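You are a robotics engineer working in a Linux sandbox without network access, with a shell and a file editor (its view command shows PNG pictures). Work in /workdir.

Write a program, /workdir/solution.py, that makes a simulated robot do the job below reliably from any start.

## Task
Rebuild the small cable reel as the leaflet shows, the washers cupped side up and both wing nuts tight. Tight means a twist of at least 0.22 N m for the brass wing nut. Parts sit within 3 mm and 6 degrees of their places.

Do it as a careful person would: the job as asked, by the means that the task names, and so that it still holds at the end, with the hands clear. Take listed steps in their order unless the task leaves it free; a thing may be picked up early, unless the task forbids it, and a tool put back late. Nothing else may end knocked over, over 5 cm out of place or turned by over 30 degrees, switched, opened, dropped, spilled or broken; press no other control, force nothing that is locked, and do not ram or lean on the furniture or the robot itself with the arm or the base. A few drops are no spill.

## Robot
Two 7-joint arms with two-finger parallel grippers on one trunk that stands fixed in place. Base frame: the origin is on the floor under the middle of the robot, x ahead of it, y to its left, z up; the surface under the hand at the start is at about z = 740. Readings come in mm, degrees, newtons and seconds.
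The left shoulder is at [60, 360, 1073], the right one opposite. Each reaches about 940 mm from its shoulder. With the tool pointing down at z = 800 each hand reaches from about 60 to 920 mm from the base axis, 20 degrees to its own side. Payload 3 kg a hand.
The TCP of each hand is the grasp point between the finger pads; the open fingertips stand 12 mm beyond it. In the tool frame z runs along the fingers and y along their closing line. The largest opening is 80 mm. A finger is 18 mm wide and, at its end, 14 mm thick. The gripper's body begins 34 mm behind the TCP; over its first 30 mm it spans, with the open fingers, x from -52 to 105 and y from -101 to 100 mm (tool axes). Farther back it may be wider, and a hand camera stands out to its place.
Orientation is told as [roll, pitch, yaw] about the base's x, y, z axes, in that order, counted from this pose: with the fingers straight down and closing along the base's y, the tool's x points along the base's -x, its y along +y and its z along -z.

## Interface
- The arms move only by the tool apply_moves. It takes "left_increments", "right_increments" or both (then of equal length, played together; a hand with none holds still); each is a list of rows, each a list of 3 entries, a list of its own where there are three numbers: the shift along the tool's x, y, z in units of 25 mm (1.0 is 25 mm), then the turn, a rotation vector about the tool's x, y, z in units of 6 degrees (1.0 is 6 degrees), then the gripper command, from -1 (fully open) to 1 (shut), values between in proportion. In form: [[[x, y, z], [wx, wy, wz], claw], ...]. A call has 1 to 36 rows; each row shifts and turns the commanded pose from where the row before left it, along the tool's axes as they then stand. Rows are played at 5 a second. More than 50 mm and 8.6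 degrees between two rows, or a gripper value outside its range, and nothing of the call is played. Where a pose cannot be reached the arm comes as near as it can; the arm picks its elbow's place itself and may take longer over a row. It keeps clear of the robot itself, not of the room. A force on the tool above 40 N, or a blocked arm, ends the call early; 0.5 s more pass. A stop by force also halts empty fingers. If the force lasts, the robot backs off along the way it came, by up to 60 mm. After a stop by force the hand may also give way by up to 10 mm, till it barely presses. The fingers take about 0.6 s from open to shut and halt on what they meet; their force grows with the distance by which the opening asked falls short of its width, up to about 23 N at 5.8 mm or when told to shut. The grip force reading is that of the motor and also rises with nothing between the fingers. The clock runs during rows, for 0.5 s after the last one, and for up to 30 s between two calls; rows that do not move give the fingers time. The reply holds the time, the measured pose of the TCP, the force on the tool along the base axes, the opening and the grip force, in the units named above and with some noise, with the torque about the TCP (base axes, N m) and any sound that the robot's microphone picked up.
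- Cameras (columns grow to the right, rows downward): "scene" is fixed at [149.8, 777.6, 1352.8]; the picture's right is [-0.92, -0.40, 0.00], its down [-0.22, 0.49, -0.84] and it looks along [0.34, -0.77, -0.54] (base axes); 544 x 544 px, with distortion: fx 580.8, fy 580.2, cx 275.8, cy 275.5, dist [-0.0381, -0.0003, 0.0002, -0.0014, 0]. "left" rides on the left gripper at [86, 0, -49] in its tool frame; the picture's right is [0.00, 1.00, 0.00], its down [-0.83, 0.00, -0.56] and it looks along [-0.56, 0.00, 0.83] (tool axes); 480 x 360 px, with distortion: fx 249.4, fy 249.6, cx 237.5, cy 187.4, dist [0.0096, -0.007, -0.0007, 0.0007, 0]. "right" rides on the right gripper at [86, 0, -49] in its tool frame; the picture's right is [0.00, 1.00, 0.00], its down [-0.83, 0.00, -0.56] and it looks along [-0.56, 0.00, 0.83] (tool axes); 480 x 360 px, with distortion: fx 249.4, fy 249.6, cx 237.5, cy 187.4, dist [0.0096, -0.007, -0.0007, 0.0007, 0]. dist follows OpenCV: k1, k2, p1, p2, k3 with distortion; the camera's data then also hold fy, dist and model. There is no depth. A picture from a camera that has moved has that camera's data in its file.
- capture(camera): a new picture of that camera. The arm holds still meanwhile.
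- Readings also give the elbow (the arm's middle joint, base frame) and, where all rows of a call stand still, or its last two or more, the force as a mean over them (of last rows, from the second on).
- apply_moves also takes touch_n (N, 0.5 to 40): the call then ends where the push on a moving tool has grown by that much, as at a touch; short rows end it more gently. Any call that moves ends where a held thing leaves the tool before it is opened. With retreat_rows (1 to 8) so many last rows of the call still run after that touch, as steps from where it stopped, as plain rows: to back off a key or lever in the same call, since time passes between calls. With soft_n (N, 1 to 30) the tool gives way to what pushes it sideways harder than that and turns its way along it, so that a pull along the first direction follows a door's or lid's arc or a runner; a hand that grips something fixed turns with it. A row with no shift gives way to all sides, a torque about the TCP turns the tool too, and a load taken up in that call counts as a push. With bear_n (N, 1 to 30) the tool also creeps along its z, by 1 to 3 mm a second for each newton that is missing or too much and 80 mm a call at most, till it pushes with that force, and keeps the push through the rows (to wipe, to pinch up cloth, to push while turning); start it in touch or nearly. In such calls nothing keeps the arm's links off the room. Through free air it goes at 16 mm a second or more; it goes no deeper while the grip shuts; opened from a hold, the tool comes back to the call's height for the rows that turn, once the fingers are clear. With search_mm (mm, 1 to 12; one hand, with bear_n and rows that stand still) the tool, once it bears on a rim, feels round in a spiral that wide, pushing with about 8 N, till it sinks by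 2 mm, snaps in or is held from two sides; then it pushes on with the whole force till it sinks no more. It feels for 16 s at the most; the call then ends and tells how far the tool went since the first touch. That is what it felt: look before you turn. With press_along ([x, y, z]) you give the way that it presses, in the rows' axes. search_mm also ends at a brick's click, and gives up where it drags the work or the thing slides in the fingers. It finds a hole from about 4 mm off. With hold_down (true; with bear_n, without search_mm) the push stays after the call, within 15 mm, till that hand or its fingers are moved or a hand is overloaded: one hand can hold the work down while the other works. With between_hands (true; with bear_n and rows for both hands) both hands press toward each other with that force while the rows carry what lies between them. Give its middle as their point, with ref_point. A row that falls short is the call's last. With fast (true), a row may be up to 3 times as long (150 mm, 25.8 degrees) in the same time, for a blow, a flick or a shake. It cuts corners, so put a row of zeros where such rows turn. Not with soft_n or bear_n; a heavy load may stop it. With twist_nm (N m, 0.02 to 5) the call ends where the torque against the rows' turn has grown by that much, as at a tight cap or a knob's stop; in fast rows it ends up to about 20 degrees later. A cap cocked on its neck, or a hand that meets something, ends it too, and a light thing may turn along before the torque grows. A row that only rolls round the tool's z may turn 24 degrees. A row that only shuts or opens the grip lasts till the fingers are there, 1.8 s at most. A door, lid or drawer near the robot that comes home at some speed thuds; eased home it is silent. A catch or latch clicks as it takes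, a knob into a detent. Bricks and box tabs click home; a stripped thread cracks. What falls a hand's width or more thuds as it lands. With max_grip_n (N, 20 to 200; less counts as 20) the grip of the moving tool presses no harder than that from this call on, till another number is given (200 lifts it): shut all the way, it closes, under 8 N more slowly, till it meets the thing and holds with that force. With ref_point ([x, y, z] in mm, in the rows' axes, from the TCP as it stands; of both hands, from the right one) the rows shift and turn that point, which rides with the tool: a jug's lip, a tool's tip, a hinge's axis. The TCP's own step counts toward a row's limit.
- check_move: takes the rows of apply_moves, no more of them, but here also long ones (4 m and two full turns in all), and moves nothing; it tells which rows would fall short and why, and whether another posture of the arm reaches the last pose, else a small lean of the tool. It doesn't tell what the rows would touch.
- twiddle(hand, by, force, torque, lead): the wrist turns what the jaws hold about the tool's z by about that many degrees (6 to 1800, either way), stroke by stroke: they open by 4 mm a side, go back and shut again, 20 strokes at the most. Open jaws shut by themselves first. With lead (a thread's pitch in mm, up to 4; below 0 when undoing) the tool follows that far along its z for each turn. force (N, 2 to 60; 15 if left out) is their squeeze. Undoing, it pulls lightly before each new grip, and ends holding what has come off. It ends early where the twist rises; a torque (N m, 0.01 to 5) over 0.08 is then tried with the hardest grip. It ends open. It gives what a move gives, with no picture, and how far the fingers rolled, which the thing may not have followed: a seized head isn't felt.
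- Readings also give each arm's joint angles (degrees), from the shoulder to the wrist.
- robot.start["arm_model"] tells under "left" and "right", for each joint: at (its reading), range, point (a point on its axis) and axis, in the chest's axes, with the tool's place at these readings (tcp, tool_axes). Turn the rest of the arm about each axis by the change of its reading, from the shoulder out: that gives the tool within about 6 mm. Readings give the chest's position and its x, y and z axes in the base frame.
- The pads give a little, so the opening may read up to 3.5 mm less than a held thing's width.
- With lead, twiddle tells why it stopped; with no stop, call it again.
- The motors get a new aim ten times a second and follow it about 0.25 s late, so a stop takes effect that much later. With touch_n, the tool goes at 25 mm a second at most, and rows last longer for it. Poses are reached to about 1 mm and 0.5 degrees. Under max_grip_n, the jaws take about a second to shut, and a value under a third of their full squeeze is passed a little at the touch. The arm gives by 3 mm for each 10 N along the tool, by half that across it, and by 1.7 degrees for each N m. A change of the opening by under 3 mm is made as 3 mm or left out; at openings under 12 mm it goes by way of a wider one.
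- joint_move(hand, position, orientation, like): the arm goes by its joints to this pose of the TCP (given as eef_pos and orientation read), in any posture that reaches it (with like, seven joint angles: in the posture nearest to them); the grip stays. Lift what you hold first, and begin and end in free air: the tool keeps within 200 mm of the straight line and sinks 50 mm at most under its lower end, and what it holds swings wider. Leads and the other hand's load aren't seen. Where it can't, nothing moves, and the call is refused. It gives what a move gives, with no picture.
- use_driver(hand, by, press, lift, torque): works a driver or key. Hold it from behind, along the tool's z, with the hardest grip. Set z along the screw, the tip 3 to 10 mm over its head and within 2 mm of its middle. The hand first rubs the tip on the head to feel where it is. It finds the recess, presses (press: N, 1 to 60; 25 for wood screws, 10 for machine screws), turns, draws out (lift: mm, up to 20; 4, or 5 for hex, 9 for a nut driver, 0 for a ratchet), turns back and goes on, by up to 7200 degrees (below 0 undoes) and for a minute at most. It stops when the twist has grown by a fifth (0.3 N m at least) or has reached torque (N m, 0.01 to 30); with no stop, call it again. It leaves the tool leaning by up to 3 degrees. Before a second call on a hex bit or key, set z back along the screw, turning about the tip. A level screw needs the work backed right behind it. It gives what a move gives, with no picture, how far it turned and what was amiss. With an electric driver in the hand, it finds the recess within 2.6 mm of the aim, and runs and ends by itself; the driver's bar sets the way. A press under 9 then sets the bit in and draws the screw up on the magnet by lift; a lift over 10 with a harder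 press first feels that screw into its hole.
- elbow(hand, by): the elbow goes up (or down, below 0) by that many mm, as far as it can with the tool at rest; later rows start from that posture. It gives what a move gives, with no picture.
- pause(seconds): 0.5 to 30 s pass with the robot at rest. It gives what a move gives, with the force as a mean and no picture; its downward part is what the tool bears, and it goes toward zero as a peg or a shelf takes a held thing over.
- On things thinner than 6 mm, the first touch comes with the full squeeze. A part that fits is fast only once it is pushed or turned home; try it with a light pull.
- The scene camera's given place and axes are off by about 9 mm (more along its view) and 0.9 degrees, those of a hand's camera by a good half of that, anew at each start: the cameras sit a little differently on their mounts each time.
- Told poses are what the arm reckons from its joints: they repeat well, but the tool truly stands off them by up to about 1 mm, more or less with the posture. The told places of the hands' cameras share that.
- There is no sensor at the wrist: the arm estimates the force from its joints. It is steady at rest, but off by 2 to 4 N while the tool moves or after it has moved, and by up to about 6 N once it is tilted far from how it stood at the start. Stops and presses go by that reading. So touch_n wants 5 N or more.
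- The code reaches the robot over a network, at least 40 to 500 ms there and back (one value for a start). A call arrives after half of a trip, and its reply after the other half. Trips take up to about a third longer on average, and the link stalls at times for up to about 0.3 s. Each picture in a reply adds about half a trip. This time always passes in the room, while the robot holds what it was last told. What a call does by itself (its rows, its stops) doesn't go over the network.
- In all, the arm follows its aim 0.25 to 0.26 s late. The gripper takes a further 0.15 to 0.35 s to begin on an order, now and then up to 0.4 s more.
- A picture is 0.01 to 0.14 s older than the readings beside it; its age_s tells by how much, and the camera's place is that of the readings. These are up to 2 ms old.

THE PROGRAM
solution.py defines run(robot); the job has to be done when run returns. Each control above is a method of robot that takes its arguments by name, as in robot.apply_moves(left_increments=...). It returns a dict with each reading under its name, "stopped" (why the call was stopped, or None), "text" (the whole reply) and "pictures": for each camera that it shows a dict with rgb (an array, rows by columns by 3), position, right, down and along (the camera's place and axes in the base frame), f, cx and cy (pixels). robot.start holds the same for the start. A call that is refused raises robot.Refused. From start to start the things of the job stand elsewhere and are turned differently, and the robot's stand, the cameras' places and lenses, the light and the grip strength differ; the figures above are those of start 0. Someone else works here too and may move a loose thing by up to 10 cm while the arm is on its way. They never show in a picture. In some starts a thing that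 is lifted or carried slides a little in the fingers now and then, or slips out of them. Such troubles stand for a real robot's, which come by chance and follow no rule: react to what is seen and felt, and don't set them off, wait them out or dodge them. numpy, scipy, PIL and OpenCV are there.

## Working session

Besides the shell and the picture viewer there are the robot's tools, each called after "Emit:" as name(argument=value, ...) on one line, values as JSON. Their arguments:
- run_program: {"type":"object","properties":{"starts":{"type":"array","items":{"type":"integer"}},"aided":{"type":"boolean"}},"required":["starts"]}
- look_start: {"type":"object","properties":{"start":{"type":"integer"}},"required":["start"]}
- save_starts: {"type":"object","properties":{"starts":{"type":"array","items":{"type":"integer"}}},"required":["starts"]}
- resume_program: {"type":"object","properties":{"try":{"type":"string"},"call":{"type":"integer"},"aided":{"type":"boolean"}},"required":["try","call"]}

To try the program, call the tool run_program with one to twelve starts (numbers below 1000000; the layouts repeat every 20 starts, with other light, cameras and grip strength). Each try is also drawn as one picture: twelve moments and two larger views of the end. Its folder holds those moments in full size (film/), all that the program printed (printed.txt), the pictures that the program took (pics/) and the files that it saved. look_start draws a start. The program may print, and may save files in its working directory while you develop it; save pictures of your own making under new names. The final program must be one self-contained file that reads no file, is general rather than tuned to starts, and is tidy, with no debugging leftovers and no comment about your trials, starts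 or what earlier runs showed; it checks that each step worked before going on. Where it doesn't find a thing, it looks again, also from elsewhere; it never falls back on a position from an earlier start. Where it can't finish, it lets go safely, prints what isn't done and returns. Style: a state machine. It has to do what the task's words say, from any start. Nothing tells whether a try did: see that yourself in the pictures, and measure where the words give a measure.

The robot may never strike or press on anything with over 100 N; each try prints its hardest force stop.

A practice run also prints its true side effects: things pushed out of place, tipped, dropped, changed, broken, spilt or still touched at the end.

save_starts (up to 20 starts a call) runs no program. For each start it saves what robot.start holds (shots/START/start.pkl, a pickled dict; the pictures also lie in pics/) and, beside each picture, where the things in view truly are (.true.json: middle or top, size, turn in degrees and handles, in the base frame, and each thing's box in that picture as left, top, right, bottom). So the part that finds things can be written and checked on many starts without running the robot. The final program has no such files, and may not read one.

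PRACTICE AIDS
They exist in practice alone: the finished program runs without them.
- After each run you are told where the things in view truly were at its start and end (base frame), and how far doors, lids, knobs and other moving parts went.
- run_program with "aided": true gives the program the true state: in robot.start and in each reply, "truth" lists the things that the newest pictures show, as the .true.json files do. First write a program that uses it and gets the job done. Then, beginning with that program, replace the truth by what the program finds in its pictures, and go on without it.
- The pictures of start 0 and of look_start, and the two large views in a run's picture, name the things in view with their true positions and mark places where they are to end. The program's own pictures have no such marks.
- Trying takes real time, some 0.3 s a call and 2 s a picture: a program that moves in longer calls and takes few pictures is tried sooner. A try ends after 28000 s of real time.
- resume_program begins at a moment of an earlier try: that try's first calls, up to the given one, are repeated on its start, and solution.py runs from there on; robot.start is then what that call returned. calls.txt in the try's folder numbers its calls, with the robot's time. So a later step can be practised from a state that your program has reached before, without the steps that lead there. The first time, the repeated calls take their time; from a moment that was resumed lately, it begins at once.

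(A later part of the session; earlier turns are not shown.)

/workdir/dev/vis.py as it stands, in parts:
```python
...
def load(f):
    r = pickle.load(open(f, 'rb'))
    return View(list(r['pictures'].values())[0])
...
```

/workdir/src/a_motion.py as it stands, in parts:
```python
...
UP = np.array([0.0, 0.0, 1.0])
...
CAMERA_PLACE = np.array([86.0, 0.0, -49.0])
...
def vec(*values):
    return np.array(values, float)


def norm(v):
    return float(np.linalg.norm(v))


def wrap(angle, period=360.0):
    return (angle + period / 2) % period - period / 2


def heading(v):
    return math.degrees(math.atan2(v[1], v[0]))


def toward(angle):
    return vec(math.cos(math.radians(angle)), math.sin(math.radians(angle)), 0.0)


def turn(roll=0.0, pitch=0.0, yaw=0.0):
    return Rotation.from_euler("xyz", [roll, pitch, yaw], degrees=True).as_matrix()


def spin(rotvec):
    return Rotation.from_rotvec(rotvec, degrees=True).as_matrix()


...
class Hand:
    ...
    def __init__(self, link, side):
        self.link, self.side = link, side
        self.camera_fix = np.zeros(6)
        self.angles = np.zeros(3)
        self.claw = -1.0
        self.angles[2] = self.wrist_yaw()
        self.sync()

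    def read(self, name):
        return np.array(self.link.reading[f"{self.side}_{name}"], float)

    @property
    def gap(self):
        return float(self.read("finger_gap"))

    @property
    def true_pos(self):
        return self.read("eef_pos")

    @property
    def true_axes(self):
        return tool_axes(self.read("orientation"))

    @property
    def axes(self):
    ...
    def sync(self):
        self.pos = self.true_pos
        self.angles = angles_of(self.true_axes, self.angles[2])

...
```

View /workdir/m.png

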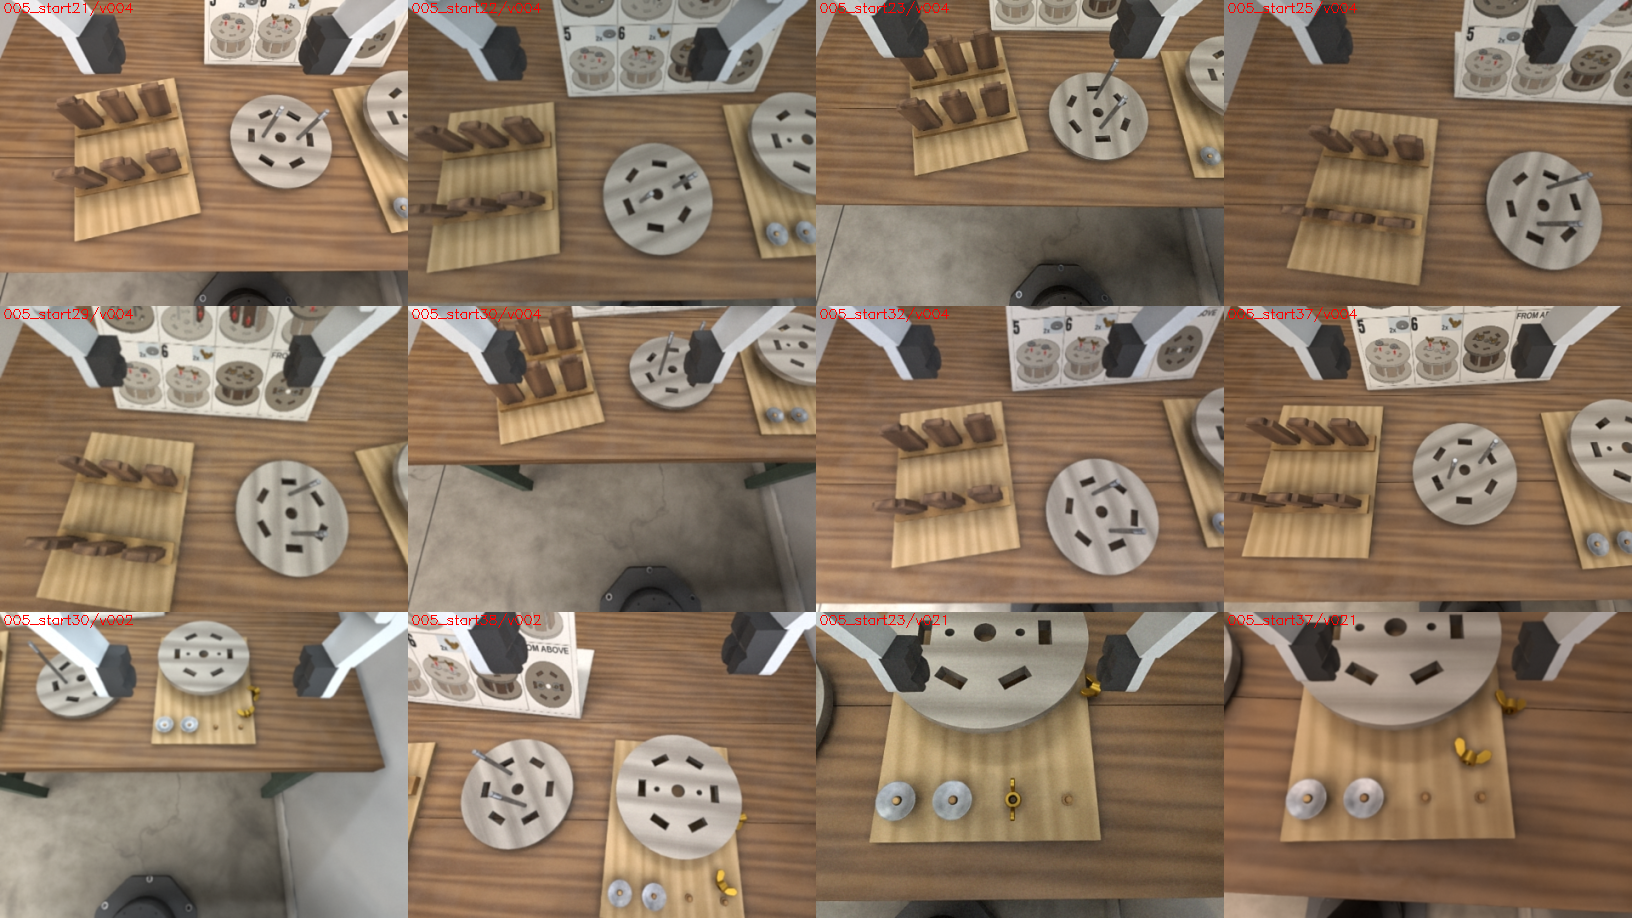

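```bash
cd /workdir; cat > src/b_vision.py <<'E'


# ---------------------------------------------------------------- seeing

class Pose:
    """Place and axes of a thing."""

    def __init__(self, pos, axes=None, yaw=0.0):
        self.pos = np.array(pos, float)
        self.axes = turn(yaw=yaw) if axes is None else np.array(axes, float)

    @property
    def yaw(self):
        return heading(self.axes[:, 0])

    @property
    def tilt(self):
        return math.degrees(math.acos(min(1.0, max(-1.0, self.axes[2, 2]))))

    def out(self, points):
        return np.asarray(points, float) @ self.axes.T + self.pos

    def into(self, points):
        return (np.asarray(points, float) - self.pos) @ self.axes

    def __matmul__(self, other):
        return Pose(self.out(other.pos), self.axes @ other.axes)

    def inverse(self):
        return Pose(-self.pos @ self.axes, self.axes.T)

    def nudged(self, step):
        """Shifted and turned along its own axes."""
        return Pose(self.out(step[:3]), self.axes @ spin(step[3:6]))


def camera_pose(picture):
    u, _, vt = np.linalg.svd(np.array([picture["right"], picture["down"], picture["along"]], float).T)
    return Pose(picture["position"], u @ vt)


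def block(pose, low, high):
    """A box that hides what is behind it."""
    return pose, np.array(low, float), np.array(high, float)


class View:
    """A picture of a hand's camera, and how the room maps into it."""

    def __init__(self, picture, hand):
        self.hand = hand
        self.rgb = cv2.GaussianBlur(np.asarray(picture["rgb"], np.float32), (0, 0), 0.6)
        self.log = np.log(self.rgb + 6.0)
        self.told = camera_pose(picture)
        self.tool = self.told @ hand.mount.inverse()
        self.focal = vec(picture["f"], picture.get("fy", picture["f"]))
        self.centre = vec(picture["cx"], picture["cy"])
        self.dist = np.array(picture.get("dist", np.zeros(5)), float)
        self.fingers = []
        for sign in (1, -1):
            for x, near, far, z0, z1 in ((10.5, -1.5, 15.5, -13.5, 13.5), (12.5, 0.0, 29.0, -60.0, -9.0)):
                y0, y1 = sorted((sign * (hand.gap / 2 + near), sign * (hand.gap / 2 + far)))
                self.fingers.append(block(self.tool, (-x, y0, z0), (x, y1, z1)))

    @property
    def camera(self):
        return self.told.nudged(self.hand.camera_fix)

    def project(self, points, camera=None):
        q = (camera or self.camera).into(points)
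        depth = np.maximum(q[..., 2], 1e-3)
        x, y = np.clip(q[..., 0] / depth, -2, 2), np.clip(q[..., 1] / depth, -2, 2)
        k1, k2, p1, p2, k3 = self.dist
        r = np.minimum(x * x + y * y, 2.0)
        radial = 1 + r * (k1 + r * (k2 + r * k3))
        return np.stack([x * radial + 2 * p1 * x * y + p2 * (r + 2 * x * x),
                         y * radial + p1 * (r + 2 * y * y) + 2 * p2 * x * y], -1) * self.focal + self.centre

    def on_level(self, pixels, z):
        lens = np.array([[self.focal[0], 0, self.centre[0]], [0, self.focal[1], self.centre[1]], [0, 0, 1]])
        flat = cv2.undistortPoints(np.asarray(pixels, float).reshape(-1, 1, 2), lens, self.dist).reshape(-1, 2)
        camera = self.camera
        rays = np.c_[flat, np.ones(len(flat))] @ camera.axes.T
        return camera.pos + rays * ((z - camera.pos[2]) / np.minimum(rays[:, 2], -1e-3))[:, None]

    def sees(self, points, blocks=()):
        """Which of the points are in the picture and behind neither a finger nor one of the blocks."""
        camera = self.camera
        pixels = self.project(points, camera)
        rows, columns = self.rgb.shape[:2]
        seen = np.all((pixels > 4) & (pixels < (columns - 5, rows - 5)), -1) & (camera.into(points)[..., 2] > 10)
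        for pose, low, high in (*self.fingers, *blocks):
            eye = pose.into(camera.pos)
            ray = pose.into(points) - eye
            ray = np.where(np.abs(ray) < 1e-6, 1e-6, ray)
            a, b = (low - eye) / ray, (high - eye) / ray
            enter, leave = np.minimum(a, b).max(-1), np.maximum(a, b).min(-1)
            seen &= ~((enter < leave) & (enter < 1.0) & (leave > 0.0))
        return seen

    def sample(self, image, points):
        return pick_pixels(image, self.project(points))

    def plan(self, image, middle, half, cell):
        """The image as seen from straight above at the height of middle: values, where they hold, and their places."""
        ticks = np.arange(-half, half + cell / 2, cell)
        x, y = np.meshgrid(middle[0] + ticks, middle[1] + ticks, indexing="ij")
        points = np.stack([x, y, np.full_like(x, middle[2])], -1)
        return self.sample(image, points), self.sees(points), points

    @property
    def blue(self):
        return self.log[..., 2]

    @property
    def green(self):
        return self.log[..., 1]

    @property
    def greyness(self):
        return self.log[..., 2] - self.log[..., 0]

    @property
    def yellowness(self):
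        return self.log[..., 1] - 0.55 * self.log[..., 0] - 0.45 * self.log[..., 2]


def pick_pixels(image, pixels):
    return map_coordinates(image, [pixels[..., 1], pixels[..., 0]], order=1, mode="nearest")


def segment(a, b, bright, spacing=3.0, margin=1.5):
    """Rows of an outline: point, direction of the edge, direction of its brighter side."""
    a, b = np.array(a, float), np.array(b, float)
    length = norm(b - a)
    along = (b - a) / length
    steps = np.linspace(margin, length - margin, max(2, round(length / spacing)))
    return np.c_[a + steps[:, None] * along, np.tile(np.r_[along, bright], (len(steps), 1))]


def circle(middle, radius, count, bright_outside):
    angles = np.arange(count) * 2 * np.pi / count
    out = np.stack([np.cos(angles), np.sin(angles), 0 * angles], 1)
    return np.c_[np.asarray(middle, float) + radius * out, np.cross(UP, out), out if bright_outside else -out]


def rectangle(pose, half_x, half_y, bright_outside, spacing=3.0):
    sign = 1 if bright_outside else -1
    sides = [segment((k * half_x, -half_y, 0), (k * half_x, half_y, 0), (k * sign, 0, 0), spacing, 2.5) for k in (-1, 1)]
    sides += [segment((-half_x, k * half_y, 0), (half_x, k * half_y, 0), (0, k * sign, 0), spacing, 2.5) for k in (-1, 1)]
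    return placed(np.vstack(sides), pose)


def placed(outline, pose):
    return np.c_[pose.out(outline[:, :3]), outline[:, 3:6] @ pose.axes.T, outline[:, 6:] @ pose.axes.T]


def find_edges(view, image, outline, reach, either_way=False):
    """Looks across each piece of the outline for its edge; gives pixels, normals and which were found."""
    points = outline[:, :3]
    pixels = view.project(points)
    along = view.project(points + outline[:, 3:6]) - pixels
    along /= np.maximum(np.linalg.norm(along, axis=1, keepdims=True), 1e-9)
    normal = np.stack([-along[:, 1], along[:, 0]], 1)
    normal *= np.sign((normal * (view.project(points + outline[:, 6:]) - pixels)).sum(1))[:, None]
    offsets = np.arange(-reach - 1.25, reach + 1.26, 0.25)
    line = pixels[:, None] + offsets[None, :, None] * normal[:, None]
    profile = sum(pick_pixels(image, line + k * along[:, None]) for k in (-1, 0, 1)) / 3
    slope, offsets = (profile[:, 8:] - profile[:, :-8]) / 2.0, offsets[4:-4]
    if either_way:
        slope = np.abs(slope)
    peak = (slope[:, 1:-1] >= slope[:, :-2]) & (slope[:, 1:-1] >= slope[:, 2:])
    best = 1 + (peak * slope[:, 1:-1] * np.exp(-0.5 * (offsets[1:-1] / reach) ** 2)).argmax(1)
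    index = np.arange(len(points))
    before, top, after = slope[index, best - 1], slope[index, best], slope[index, best + 1]
    fine = np.clip(0.5 * (before - after) / np.minimum(before - 2 * top + after, -1e-9), -1, 1)
    found = peak[index, best - 1] & (top > 0.025 * np.median(profile, 1).clip(20.0))
    return pixels + (offsets[best] + 0.25 * fine)[:, None] * normal, normal, found


class Model:
    """The edges of a thing that a camera at a given place can see, and the colour plane that shows them."""
    channel = 1
    either_way = False

    def outline(self, eye):
        raise NotImplementedError


def fit(model, views, pose, freedom, reaches=(6, 3, 2, 1.5), blocks=(), camera_freedom=None):
    """Moves the pose till the model's edges lie on those in the views; gives it with the share of edges that match.

    freedom tells how far the pose may be off along and about its own axes (0: not at all).
    With camera_freedom the place of the camera on its hand is corrected too.
    """
    hand = views[0].hand
    spread = np.r_[freedom, np.zeros(6) if camera_freedom is None else camera_freedom].astype(float)
    free = spread > 0
    state = np.r_[np.zeros(6), hand.camera_fix]
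    share = 0.0
    for reach in reaches:
        now, sightings, expected = pose.nudged(state), [], 0
        for view in views:
            outline = model.outline(now.into(view.camera.pos))
            outline = outline[view.sees(now.out(outline[:, :3]), blocks)]
            pixels, normals, found = find_edges(view, view.rgb[..., model.channel], placed(outline, now), reach, model.either_way)
            sightings.append((view, outline[found, :3], pixels[found], normals[found]))
            expected += len(outline)
        if sum(len(s[1]) for s in sightings) < 12:
            return pose, 0.0

        def misses(values):
            trial = state.copy()
            trial[free] = values
            there = pose.nudged(trial)
            return np.concatenate([((view.project(there.out(points), view.told.nudged(trial[6:])) - pixels) * normals).sum(1)
                                   for view, points, pixels, normals in sightings])

        soft = max(0.3, reach / 4)
        for _ in range(4):
            values = state[free]
            miss = misses(values)
            slopes = np.stack([(misses(values + 0.01 * unit) - miss) / 0.01 for unit in np.eye(len(values))], 1)
            weight = 1 / (1 + (miss / soft) ** 2) / (2.5 * soft) ** 2
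            state[free] -= np.linalg.solve(slopes.T @ (slopes * weight[:, None]) + np.diag(spread[free] ** -2.0),
                                           slopes.T @ (weight * miss) + values / spread[free] ** 2)
        hand.camera_fix = state[6:].copy()
        share = float((np.abs(misses(state[free])) < 0.8).sum() / expected)
    return pose.nudged(state), share


def match(values, valid, inner, outer):
    """For each cell of a plan, the mean under the inner mask less the mean under the outer one."""
    weight = valid.astype(np.float32)
    means = []
    for mask in (inner, outer):
        kernel = mask.astype(np.float32) / mask.sum()
        cover = cv2.filter2D(weight, -1, kernel, borderType=cv2.BORDER_CONSTANT)
        total = cv2.filter2D(values.astype(np.float32) * weight, -1, kernel, borderType=cv2.BORDER_CONSTANT)
        means.append(np.where(cover > 0.5, total / np.maximum(cover, 1e-3), np.nan))
    return np.nan_to_num(means[0] - means[1], nan=-1.0)


def peaks(score, count, radius):
    score, found = score.copy(), []
    for _ in range(count):
        i, j = np.unravel_index(score.argmax(), score.shape)
        if score[i, j] <= 0:
            break
        found.append((i, j))
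        score[max(0, i - radius):i + radius + 1, max(0, j - radius):j + radius + 1] = -1
    return found


def cell_grid(half, cell):
    ticks = np.arange(-round(half / cell), round(half / cell) + 1) * cell
    return np.meshgrid(ticks, ticks, indexing="ij")
E
cat > src/c_parts.py <<'E'


# ---------------------------------------------------------------- the parts (mm)

TABLE = 740.0
BOARD_HEIGHT = 9.0
FLANGE_RADIUS, FLANGE_THICKNESS = 100.0, 12.0
SLOT_CIRCLE, BOLT_OFFSET = 58.0, 34.0
BASE_HEIGHT = 17.0
STAND_HEIGHT = 44.0
BOLT_LENGTH = 109.0
STAVE_BODY, STAVE_WIDTH, STAVE_THICKNESS = 80.0, 46.0, 12.0
TENON_LENGTH, TENON_WIDTH = 11.0, 28.0
RACK_HEIGHT = 12.0
RACK_PLACES = [(x, y) for x in (-60.0, 60.0) for y in (-68.0, 0.0, 68.0)]

LYING_FLAT = (15, 15, 0, 0, 0, 10)


def slot_pose(flange, number):
    """Slot 0 lies behind a bolt; x points outward."""
    return flange @ Pose(SLOT_CIRCLE * toward(60.0 * number), yaw=60.0 * number)


def bolt_pose(flange, number):
    return flange @ Pose(BOLT_OFFSET * toward(180.0 * number))


def bolt_blocks(base):
    return [block(bolt_pose(base, k), (-5, -5, 0), (5, 5, BOLT_LENGTH + 1)) for k in (0, 1)]


def stave_blocks(stave):
    return [block(stave, (-7.5, -24.5, -1), (7.5, 24.5, STAVE_BODY + 1)),
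            block(stave, (-7.5, -15.5, -TENON_LENGTH - 1), (7.5, 15.5, STAVE_BODY + TENON_LENGTH + 1))]


class Flange(Model):
    """Origin in the middle of the upper face, x along the bolts."""
    channel = 2

    def __init__(self, slots=range(6), holes=False):
        edges = [circle((0, 0, 0), 10.7, 14, True)]
        edges += [rectangle(slot_pose(Pose((0, 0, 0)), k), 6.35, 14.3, True) for k in slots]
        edges += [circle((k * BOLT_OFFSET, 0, 0), 4.4, 8, True) for k in (-1, 1) if holes]
        self.openings = np.vstack(edges)
        self.rim = circle((0, 0, 0), FLANGE_RADIUS - 0.3, 100, False)

    def outline(self, eye):
        rim = self.rim.copy()
        wall_seen = (rim[:, :2] @ eye[:2] / FLANGE_RADIUS - FLANGE_RADIUS) / max(eye[2], 1.0)
        rim[wall_seen > 0, 2] = -FLANGE_THICKNESS
        return np.vstack([self.openings, rim[(wall_seen <= 0) | (wall_seen > 0.25)]])


def slot_contrast(view, pose):
    """How much darker the six slots are than the wood between them."""
    ring = np.array([turn(yaw=30.0 * k) @ (SLOT_CIRCLE, y, 0) for k in range(12) for y in (-8, 0, 8)])
    light = view.sample(view.blue, pose.out(ring)).reshape(6, 2, 3).mean(2)
    return float(np.mean(light[:, 1] - light[:, 0]))


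def find_flange(view, middle, half=420.0, blocks=()):
    """A flange whose face lies at the height of middle; its yaw is known up to 60 degrees."""
    cell = 4.0
    values, valid, points = view.plan(view.greyness, middle, half, cell)
    radius = np.hypot(*cell_grid(125.0, cell))
    score = match(values, valid, (radius > 70) & (radius < 95), (radius > 107) & (radius < 125))
    best, best_share = None, 0.55
    for i, j in peaks(score, 4, 15):
        guesses = [Pose(points[i, j] + (x, y, 0), yaw=yaw) for x in (-6, 0, 6) for y in (-6, 0, 6) for yaw in range(0, 60, 6)]
        guess = max(guesses, key=lambda pose: slot_contrast(view, pose))
        pose, share = fit(Flange(), [view], guess, (15, 15, 3, 0, 0, 10), (7, 4, 2, 1.5), blocks)
        if share > best_share and abs(pose.pos[2] - middle[2]) < 18:
            best, best_share = pose, share
    return best


def along_bolts(views, flange):
    """The flange's pose, turned by whole slots so that x runs through its two bolts."""
    def contrast(pose):
        total = []
        for view in views:
            for k in (0, 1):
                shank = bolt_pose(pose, k).out(np.outer(np.linspace(3, BOLT_LENGTH - 5, 30), UP))
                side = np.cross(UP, shank[0] - view.camera.pos)
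                side *= 7.0 / max(norm(side), 1e-6)
                left, middle, right = (np.stack([view.sample(view.log[..., c], shank + s * side) for c in range(3)], 1) for s in (-1, 0, 1))
                total.append(np.median(np.minimum(np.abs(middle - left).max(1), np.abs(middle - right).max(1))))
        return np.mean(total)
    return max((flange @ Pose((0, 0, 0), yaw=yaw) for yaw in (0, 60, -60)), key=contrast)


def along_holes(views, flange):
    """The flange's pose, turned by whole slots so that x runs through its two bolt holes."""
    def light(pose):
        return sum(view.sample(view.blue, np.array([bolt_pose(pose, k).pos for k in (0, 1)])).sum() for view in views)
    return min((flange @ Pose((0, 0, 0), yaw=yaw) for yaw in (0, 60, -60)), key=light)


class Board(Model):
    """Origin in the middle of the upper face, x along the long side."""

    def outline(self, eye):
        edges = rectangle(Pose((0, 0, 0)), 150.0, 110.0, False, 8.0)
        return edges


def find_boards(view, middle, half=420.0):
    """Rough poses of what looks like a board, the best first."""
    cell = 5.0
    values, valid, points = view.plan(view.yellowness, middle, half, cell)
    x, y = cell_grid(215.0, cell)
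    yaws = np.arange(-90.0, 90.0, 4.0)
    scores = []
    for yaw in yaws:
        c, s, _ = toward(yaw)
        outside = np.maximum(np.abs(c * x + s * y) - 150.0, np.abs(c * y - s * x) - 110.0)
        scores.append(match(values, valid, (outside < -2) & (outside > -28), (outside > 2) & (outside < 24)))
    scores = np.array(scores)
    return [Pose(points[i, j], yaw=yaws[scores[:, i, j].argmax()]) for i, j in peaks(scores.max(0), 3, 25)]


def rack_poses(board):
    return [board @ Pose((x, y, RACK_HEIGHT)) for x, y in RACK_PLACES]


def find_stave_board(view, middle, away_from, half=420.0):
    for guess in find_boards(view, middle, half):
        if norm(guess.pos[:2] - away_from[:2]) < 170:
            continue
        blocks = [b for stave in rack_poses(guess) for b in stave_blocks(stave)]
        pose, share = fit(Board(), [view], guess, LYING_FLAT, (8, 4, 2, 1.5), blocks)
        if share > 0.5:
            return pose
    return None


class Stave(Model):
    """Origin between the lower shoulders, x through the thickness, y along the width."""

    def __init__(self, sunk):
        self.sunk = sunk

    def outline(self, eye):
        half, wide, narrow = STAVE_THICKNESS / 2, STAVE_WIDTH / 2, TENON_WIDTH / 2
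        near = half if eye[0] > 0 else -half
        low, high = 2.0 - TENON_LENGTH, STAVE_BODY + TENON_LENGTH - 2.0
        edges = []
        for side in (-1, 1):
            out = (0, side, 0)
            for y, z0, z1 in ((wide, 0, STAVE_BODY), (narrow, STAVE_BODY + 4, high), (narrow, low, 0)):
                if z0 < 0 and self.sunk:
                    continue
                x = -near if side * eye[1] > y else near
                edges.append(segment((x, side * y, z0), (x, side * y, z1), out, 2.5))
            edges.append(segment((near, side * narrow, 0), (near, side * wide, 0), -UP, 2.0))
            edges.append(segment((-near, side * (narrow + 2), STAVE_BODY), (-near, side * wide, STAVE_BODY), UP, 2.5))
        if not self.sunk:
            edges.append(segment((near, -narrow, low), (near, narrow, low), -UP, 2.0, 2.5))
        return np.vstack(edges)
E
python3 - <<'E'
s=open('/workdir/src/a_motion.py').read()
s=s.replace("""        self.sync()

    def read""","""        self.sync()
        self.mount = self.tool.inverse() @ camera_pose(link.reading["pictures"][side])

    def read""")
s=s.replace("""    @property
    def axes(self):""","""    @property
    def tool(self):
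        return Pose(self.true_pos, self.true_axes)

    @property
    def axes(self):""")
open('/workdir/src/a_motion.py','w').write(s)
E
cat > dev/off.py <<'E'
import glob, pickle, json, re, sys, time, os
for _f in sorted(glob.glob('/workdir/src/*.py')): exec(compile(open(_f).read(), _f, 'exec'))
np.set_printoptions(precision=2, suppress=True, linewidth=200)
class FakeHand:
    def __init__(s, run, side):
        s.side = side; s.camera_fix = np.zeros(6); s.gap = 80
        s.mount = Pose(CAMERA_PLACE, np.array([[0, 1, 0], [-.827, 0, -.562], [-.562, 0, .827]]).T)
        s.mount.axes = camera_pose(dict(position=[0,0,0], right=s.mount.axes[:,0], down=s.mount.axes[:,1], along=s.mount.axes[:,2])).axes
        s.mount.pos = vec(85.5, 0, -48.6)
_hands = {}
def lv(run, n):
    d = pickle.load(open(f'/workdir/runs/{run}/v{n:03d}.pkl', 'rb'))
    h = _hands.setdefault((run, d['side']), FakeHand(run, d['side'])); h.gap = d['reading'][d['side'] + '_finger_gap']
    if d.get('fix') is not None: h.camera_fix = d['fix'].copy(); h.mount = Pose(*d['mount'])
    v = View(d['pic'], h); v.reading = d['reading']; v.raw = d['pic']['rgb']; return v
def tr(start, name):
    return [t for t in json.load(open(f'/workdir/shots/{start % 20}/pics/000_scene.true.json'))['things'] if name in t['name']]
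def draw(v, items, sc=2.0, crop=None):
    im = cv2.resize(v.raw[..., ::-1], None, fx=sc, fy=sc, interpolation=cv2.INTER_CUBIC)
    allq = []
    for model, pose, col in items:
        P = pose.out(model.outline(pose.into(v.camera.pos))[:, :3]) if hasattr(model, 'outline') else pose.out(model)
        for q in v.project(P[v.sees(P)]):
            allq.append(q); cv2.circle(im, tuple(int(round(x)) for x in ((q + .5) * sc - .5) * 16), 12, col, -1, cv2.LINE_AA, 4)
    if crop and allq:
        c = (np.mean(allq, 0) * sc).astype(int); im = cv2.copyMakeBorder(im, crop, crop, crop, crop, 0)[c[1]:c[1] + 2 * crop, c[0]:c[0] + 2 * crop]
    return np.ascontiguousarray(im[::-1, ::-1])
def mont(ims, cols, out='/workdir/m.png'):
    h = max(i.shape[0] for i in ims); w = max(i.shape[1] for i in ims)
    ims = [cv2.copyMakeBorder(i, 0, h - i.shape[0], 0, w - i.shape[1], 0) for i in ims]
    while len(ims) % cols: ims.append(ims[0] * 0)
    cv2.imwrite(out, np.vstack([np.hstack(ims[i:i + cols]) for i in range(0, len(ims), cols)]))
RED, GRN = (0, 0, 255), (0, 255, 0)
E
cat > dev/t1.py <<'E'
from off import *
ims=[]
for s in (21,22,23,25,29,30,32,37,38,39):
    run=f'005_start{s}'; t0=time.time()
    vr,vl=lv(run,2),lv(run,4)
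    lf=find_flange(vr,vec(600,-250,796)); bf=find_flange(vl,vec(600,50,757))
    tl,tb,ts=tr(s,'loose')[0],tr(s,'bolted')[0],tr(s,'stave board')[0]
    sb=find_stave_board(vl,vec(550,250,749),lf.pos)
    print(s,'coarse',lf and lf.pos-[*tl['centre'][:2],796], bf and bf.pos-[*tb['centre'][:2],757], sb and (sb.pos-[*ts['centre'][:2],749], round(wrap(sb.yaw-ts['yaw']-90,180),1)), round(time.time()-t0,1))
    if s==30: continue
    for vs,p,t,z,holes in (([vl]+[lv(run,n) for n in (6,8,10)],bf,tb,757,False),([vr]+[lv(run,n) for n in (15,17,19)],lf,tl,796,True)):
        p,sh=fit(Flange(),vs,p,(20,20,10,0,0,10),(14,10,6,3,2,1.5),camera_freedom=(6,6,6,1,1,1))
        p=(along_holes if holes else along_bolts)(vs[1:],p)
        p,sh=fit(Flange(holes=holes),vs,p,(20,20,10,0,0,10),(2,1.5),() if holes else bolt_blocks(p),camera_freedom=(6,6,6,1,1,1))
        print('   ',p.pos-[*t['centre'][:2],z],round(wrap(p.yaw-t['yaw'],180),2),round(sh,2),vs[0].hand.camera_fix,[round(norm(fit(Flange(),[v],p,(5,5,5,0,0,3),(2,1.5))[0].pos-p.pos),2) for v in vs])
    v=lv(run,12); b,sh=fit(Board(),[v],sb,LYING_FLAT,(10,5,2,1.5),[b for st in rack_poses(sb) for b in stave_blocks(st)])
    print('    board',b.pos-[*ts['centre'][:2],749],round(sh,2)); items=[(Board(),b,GRN)]; o=[]
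    for st in rack_poses(b):
        q,sh=fit(Stave(True),[v],st,(2,2,0,0,0,3),(3,2,1.5)); o.append((st.into(q.pos)[:2].round(1).tolist(),round(sh,2))); items.append((Stave(True),q,RED))
    print('   ',o); ims.append(draw(v,items,2,260))
mont(ims[:6],3)
E
cd dev; python3 t1.py
```

```text
21 coarse [-1.48 -1.83 -7.2 ] [-5.88 -1.91 -0.54] (array([-4.75, -0.55,  0.  ]), -0.1) 1.1
    [-0.61  0.56  0.08] 0.25 0.98 [ 3.96 -0.48  3.97 -0.69 -0.29 -0.17] [0.57, 0.28, 0.38, 0.02]
    [-1.61  0.4  -1.95] -0.36 0.93 [ 2.37 -2.16 -5.78 -0.45 -0.04  0.02] [0.57, 0.4, 0.31, 0.16]
    board [0.68 0.76 0.  ] 0.96
    [([-0.3, 0.0], 0.89), ([-0.1, 0.4], 0.9), ([-0.0, 0.3], 0.87), ([0.2, -0.2], 0.87), ([-0.3, 0.3], 0.9), ([0.2, 0.0], 0.87)]
22 coarse [-3.07 -3.08 -0.83] [ 0.08  4.87 -4.75] (array([-0.73,  3.22,  0.  ]), 0.3) 1.0
    [ 0.16 -0.46  0.04] 0.08 0.99 [-2.44  1.67 -4.22 -0.01 -0.39 -0.04] [0.42, 0.18, 0.15, 0.19]
    [-0.3   0.36 -0.62] 0.33 0.96 [ 2.83  1.66  0.14 -0.17  0.06 -0.2 ] [0.94, 0.11, 0.23, 0.04]
    board [-0.16 -0.85  0.  ] 0.98
    [([0.2, -0.4], 0.9), ([0.4, 0.1], 0.91), ([0.1, 0.1], 0.87), ([1.0, -0.5], 0.8), ([-0.4, 0.3], 0.91), ([0.1, -0.0], 0.84)]
23 coarse [-0.26  4.44  2.17] [ 0.62 -2.72  8.49] (array([ 5.84, -2.53,  0.  ]), -0.0) 1.0
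    [ 0.33 -0.79 -0.53] -0.1 0.98 [-2.12 -4.46  7.97 -0.04  0.43 -0.34] [0.34, 0.2, 0.2, 0.06]
    [ 0.76  0.36 -1.68] 0.24 0.94 [-3.99  1.84  1.17  0.38  0.04  0.19] [1.19, 0.38, 0.28, 0.22]
    board [ 1.24 -0.62  0.  ] 0.83
    [([-0.4, 0.2], 0.93), ([0.1, 0.2], 0.91), ([-0.1, 0.4], 0.89), ([0.2, -0.1], 0.87), ([-0.1, 0.3], 0.87), ([0.1, 0.1], 0.88)]
25 coarse [-3.13  6.33 13.89] [ 2.41 -4.07  2.94] (array([ 1.09, -3.62,  0.  ]), 0.6) 1.0
    [-0.8   0.39  1.25] -0.37 0.98 [ 6.17 -2.31  1.1   0.07 -0.25  0.19] [1.06, 0.08, 0.42, 0.33]
    [ 1.05  1.   -1.27] 0.84 0.96 [-3.69 -1.63 15.9   0.02 -0.2  -0.42] [0.51, 0.14, 0.34, 0.1]
    board [-0.52  1.04  0.  ] 0.99
    [([0.8, -0.7], 0.91), ([0.6, 0.1], 0.89), ([0.3, 0.7], 0.85), ([1.3, -0.3], 0.89), ([1.0, 0.1], 0.98), ([1.1, 0.5], 0.94)]
29 coarse [-0.29 -0.62 11.77] [-0.95 -0.5  -6.18] None 1.1
    [-0.91 -0.5  -0.77] -0.68 1.0 [ 0.51 -0.79 -6.44 -0.49 -0.08  0.18] [0.24, 0.08, 0.17, 0.03]
    [ 0.67 -0.6   0.59] -0.65 0.97 [-0.21 -5.86 10.52 -0.43  0.01  0.13] [0.42, 0.12, 0.2, 0.24]Traceback (most recent call last):
  File "/workdir/dev/t1.py", line 16, in <module>
    v=lv(run,12); b,sh=fit(Board(),[v],sb,LYING_FLAT,(10,5,2,1.5),[b for st in rack_poses(sb) for b in stave_blocks(st)])
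                                                                               ~~~~~~~~~~^^^^
  File "/workdir/src/c_parts.py", line 125, in rack_poses
    return [board @ Pose((x, y, RACK_HEIGHT)) for x, y in RACK_PLACES]
            ~~~~~~^~~~~~~~~~~~~~~~~~~~~~~~~~~
TypeError: unsupported operand type(s) for @: 'NoneType' and 'Pose'
```

```bash
cd /workdir && ls && cat src/a_motion.py
```

```text
dev
m.png
m0.png
m12.png
m18.png
m2.png
m6.png
pics
runs
shots
solution.py
src
start0
t.py
"""Rebuilds the small cable reel: six staves, top flange, two washers, two wing nuts."""
import math

import cv2
import numpy as np
from scipy.ndimage import map_coordinates
from scipy.optimize import least_squares
from scipy.spatial.transform import Rotation

UP = np.array([0.0, 0.0, 1.0])
TOOL_DOWN = np.diag([-1.0, 1.0, -1.0])
CAMERA_PLACE = np.array([86.0, 0.0, -49.0])
CAMERA_AXIS = np.array([-0.562, 0.0, 0.827])
CAMERA_SLANT = 34.2
SHOULDER = {"left": np.array([60.0, 360.0, 1073.0]), "right": np.array([60.0, -360.0, 1073.0])}
FINGERTIP = 12.0


class Trouble(Exception):
    """A step did not work out."""


def vec(*values):
    return np.array(values, float)


def norm(v):
    return float(np.linalg.norm(v))


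def wrap(angle, period=360.0):
    return (angle + period / 2) % period - period / 2


def heading(v):
    return math.degrees(math.atan2(v[1], v[0]))


def toward(angle):
    return vec(math.cos(math.radians(angle)), math.sin(math.radians(angle)), 0.0)


def turn(roll=0.0, pitch=0.0, yaw=0.0):
    return Rotation.from_euler("xyz", [roll, pitch, yaw], degrees=True).as_matrix()


def spin(rotvec):
    return Rotation.from_rotvec(rotvec, degrees=True).as_matrix()


def rotvec_of(matrix):
    return Rotation.from_matrix(matrix).as_rotvec(degrees=True)


def tool_axes(angles):
    return turn(*angles) @ TOOL_DOWN


def angles_of(axes, near_yaw):
    angles = Rotation.from_matrix(axes @ TOOL_DOWN).as_euler("xyz", degrees=True)
    angles[2] = near_yaw + wrap(angles[2] - near_yaw)
    return angles


def at_height(p, z):
    return vec(p[0], p[1], z)


class Link:
    """The robot and its newest readings."""

    def __init__(self, robot):
        self.robot = robot
        self.reading = dict(robot.start)
        self.stopped = None
        self.text = ""

    def call(self, name, **arguments):
        reply = getattr(self.robot, name)(**arguments)
        self.reading.update(reply)
        self.stopped, self.text = reply["stopped"], reply["text"]
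        return reply


class Hand:
    """One arm. Keeps the commanded pose; its yaw counts on past a full turn, as the wrist does."""

    def __init__(self, link, side):
        self.link, self.side = link, side
        self.camera_fix = np.zeros(6)
        self.angles = np.zeros(3)
        self.claw = -1.0
        self.angles[2] = self.wrist_yaw()
        self.sync()
        self.mount = self.tool.inverse() @ camera_pose(link.reading["pictures"][side])

    def read(self, name):
        return np.array(self.link.reading[f"{self.side}_{name}"], float)

    @property
    def gap(self):
        return float(self.read("finger_gap"))

    @property
    def true_pos(self):
        return self.read("eef_pos")

    @property
    def true_axes(self):
        return tool_axes(self.read("orientation"))

    @property
    def tool(self):
        return Pose(self.true_pos, self.true_axes)

    @property
    def axes(self):
        return tool_axes(self.angles)

    def bearing(self, p):
        return heading(np.asarray(p) - SHOULDER[self.side])

    def wrist_yaw(self):
        sign = 1 if self.side == "left" else -1
        return self.bearing(self.true_pos) + sign * self.read("joint angles")[6]

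    def easy_yaw(self, p):
        """The yaw at which the wrist is in the middle of its range, with the tool at p."""
        return self.bearing(p) + (-45.0 if self.side == "left" else 45.0)

    def pick_yaw(self, p, yaw, period=180.0):
        middle = self.easy_yaw(p)
        return middle + wrap(yaw - middle, period)

    def sync(self):
        self.pos = self.true_pos
        self.angles = angles_of(self.true_axes, self.angles[2])

    def row_to(self, pos, angles):
        """The row that leads to this pose, which becomes the commanded one."""
        axes = self.axes
        row = [list(axes.T @ (pos - self.pos) / 25.0), list(rotvec_of(axes.T @ tool_axes(angles)) / 6.0), self.claw]
        self.pos, self.angles = np.array(pos, float), np.array(angles, float)
        return row

    def rows_to(self, pos=None, angles=None, step=40.0, count=None):
        p0, a0 = self.pos, self.angles
        shift = np.zeros(3) if pos is None else np.asarray(pos, float) - p0
        swing = np.zeros(3) if angles is None else np.asarray(angles, float) - a0
        if count is None:
            count = max(1, math.ceil(norm(shift) / step), math.ceil(norm(swing) / 8.0))
        return [self.row_to(p0 + shift * k / count, a0 + swing * k / count) for k in range(1, count + 1)]

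    def still(self, count=1):
        return [[[0.0, 0.0, 0.0], [0.0, 0.0, 0.0], self.claw] for _ in range(count)]

    def play(self, rows, **options):
        """Plays the rows; True if all of them ran and were reached."""
        for first in range(0, len(rows), 36):
            self.link.call("apply_moves", **{f"{self.side}_increments": rows[first:first + 36]}, **options)
            if self.link.stopped or "out of reach" in self.link.text:
                self.angles[2] = self.wrist_yaw()
                self.sync()
                return False
        return True

    def move(self, *poses, step=40.0):
        """Goes through free air by way of these (position, angles) pairs."""
        rows = [row for pos, angles in poses for row in self.rows_to(pos, angles, step)]
        if not self.play(rows):
            raise Trouble(f"the {self.side} hand did not get through: {self.link.stopped or 'out of reach'}")

    def go(self, pos=None, angles=None, step=40.0):
        self.move((pos, angles), step=step)

    def open_to(self, gap):
        self.claw = float(np.clip(1.0 - gap / 40.0, -1.0, 1.0))
        self.play(self.still())

    def look(self):
        picture = self.link.call("capture", camera=self.side)["pictures"][self.side]
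        return View(picture, self)


def viewpoint(target, distance, yaw, slant):
    """The tool pose whose camera sees the target from that far, slanting that much from straight down."""
    angles = vec(0.0, CAMERA_SLANT - slant, yaw)
    axes = tool_axes(angles)
    return np.asarray(target, float) - axes @ (distance * CAMERA_AXIS + CAMERA_PLACE), angles
```

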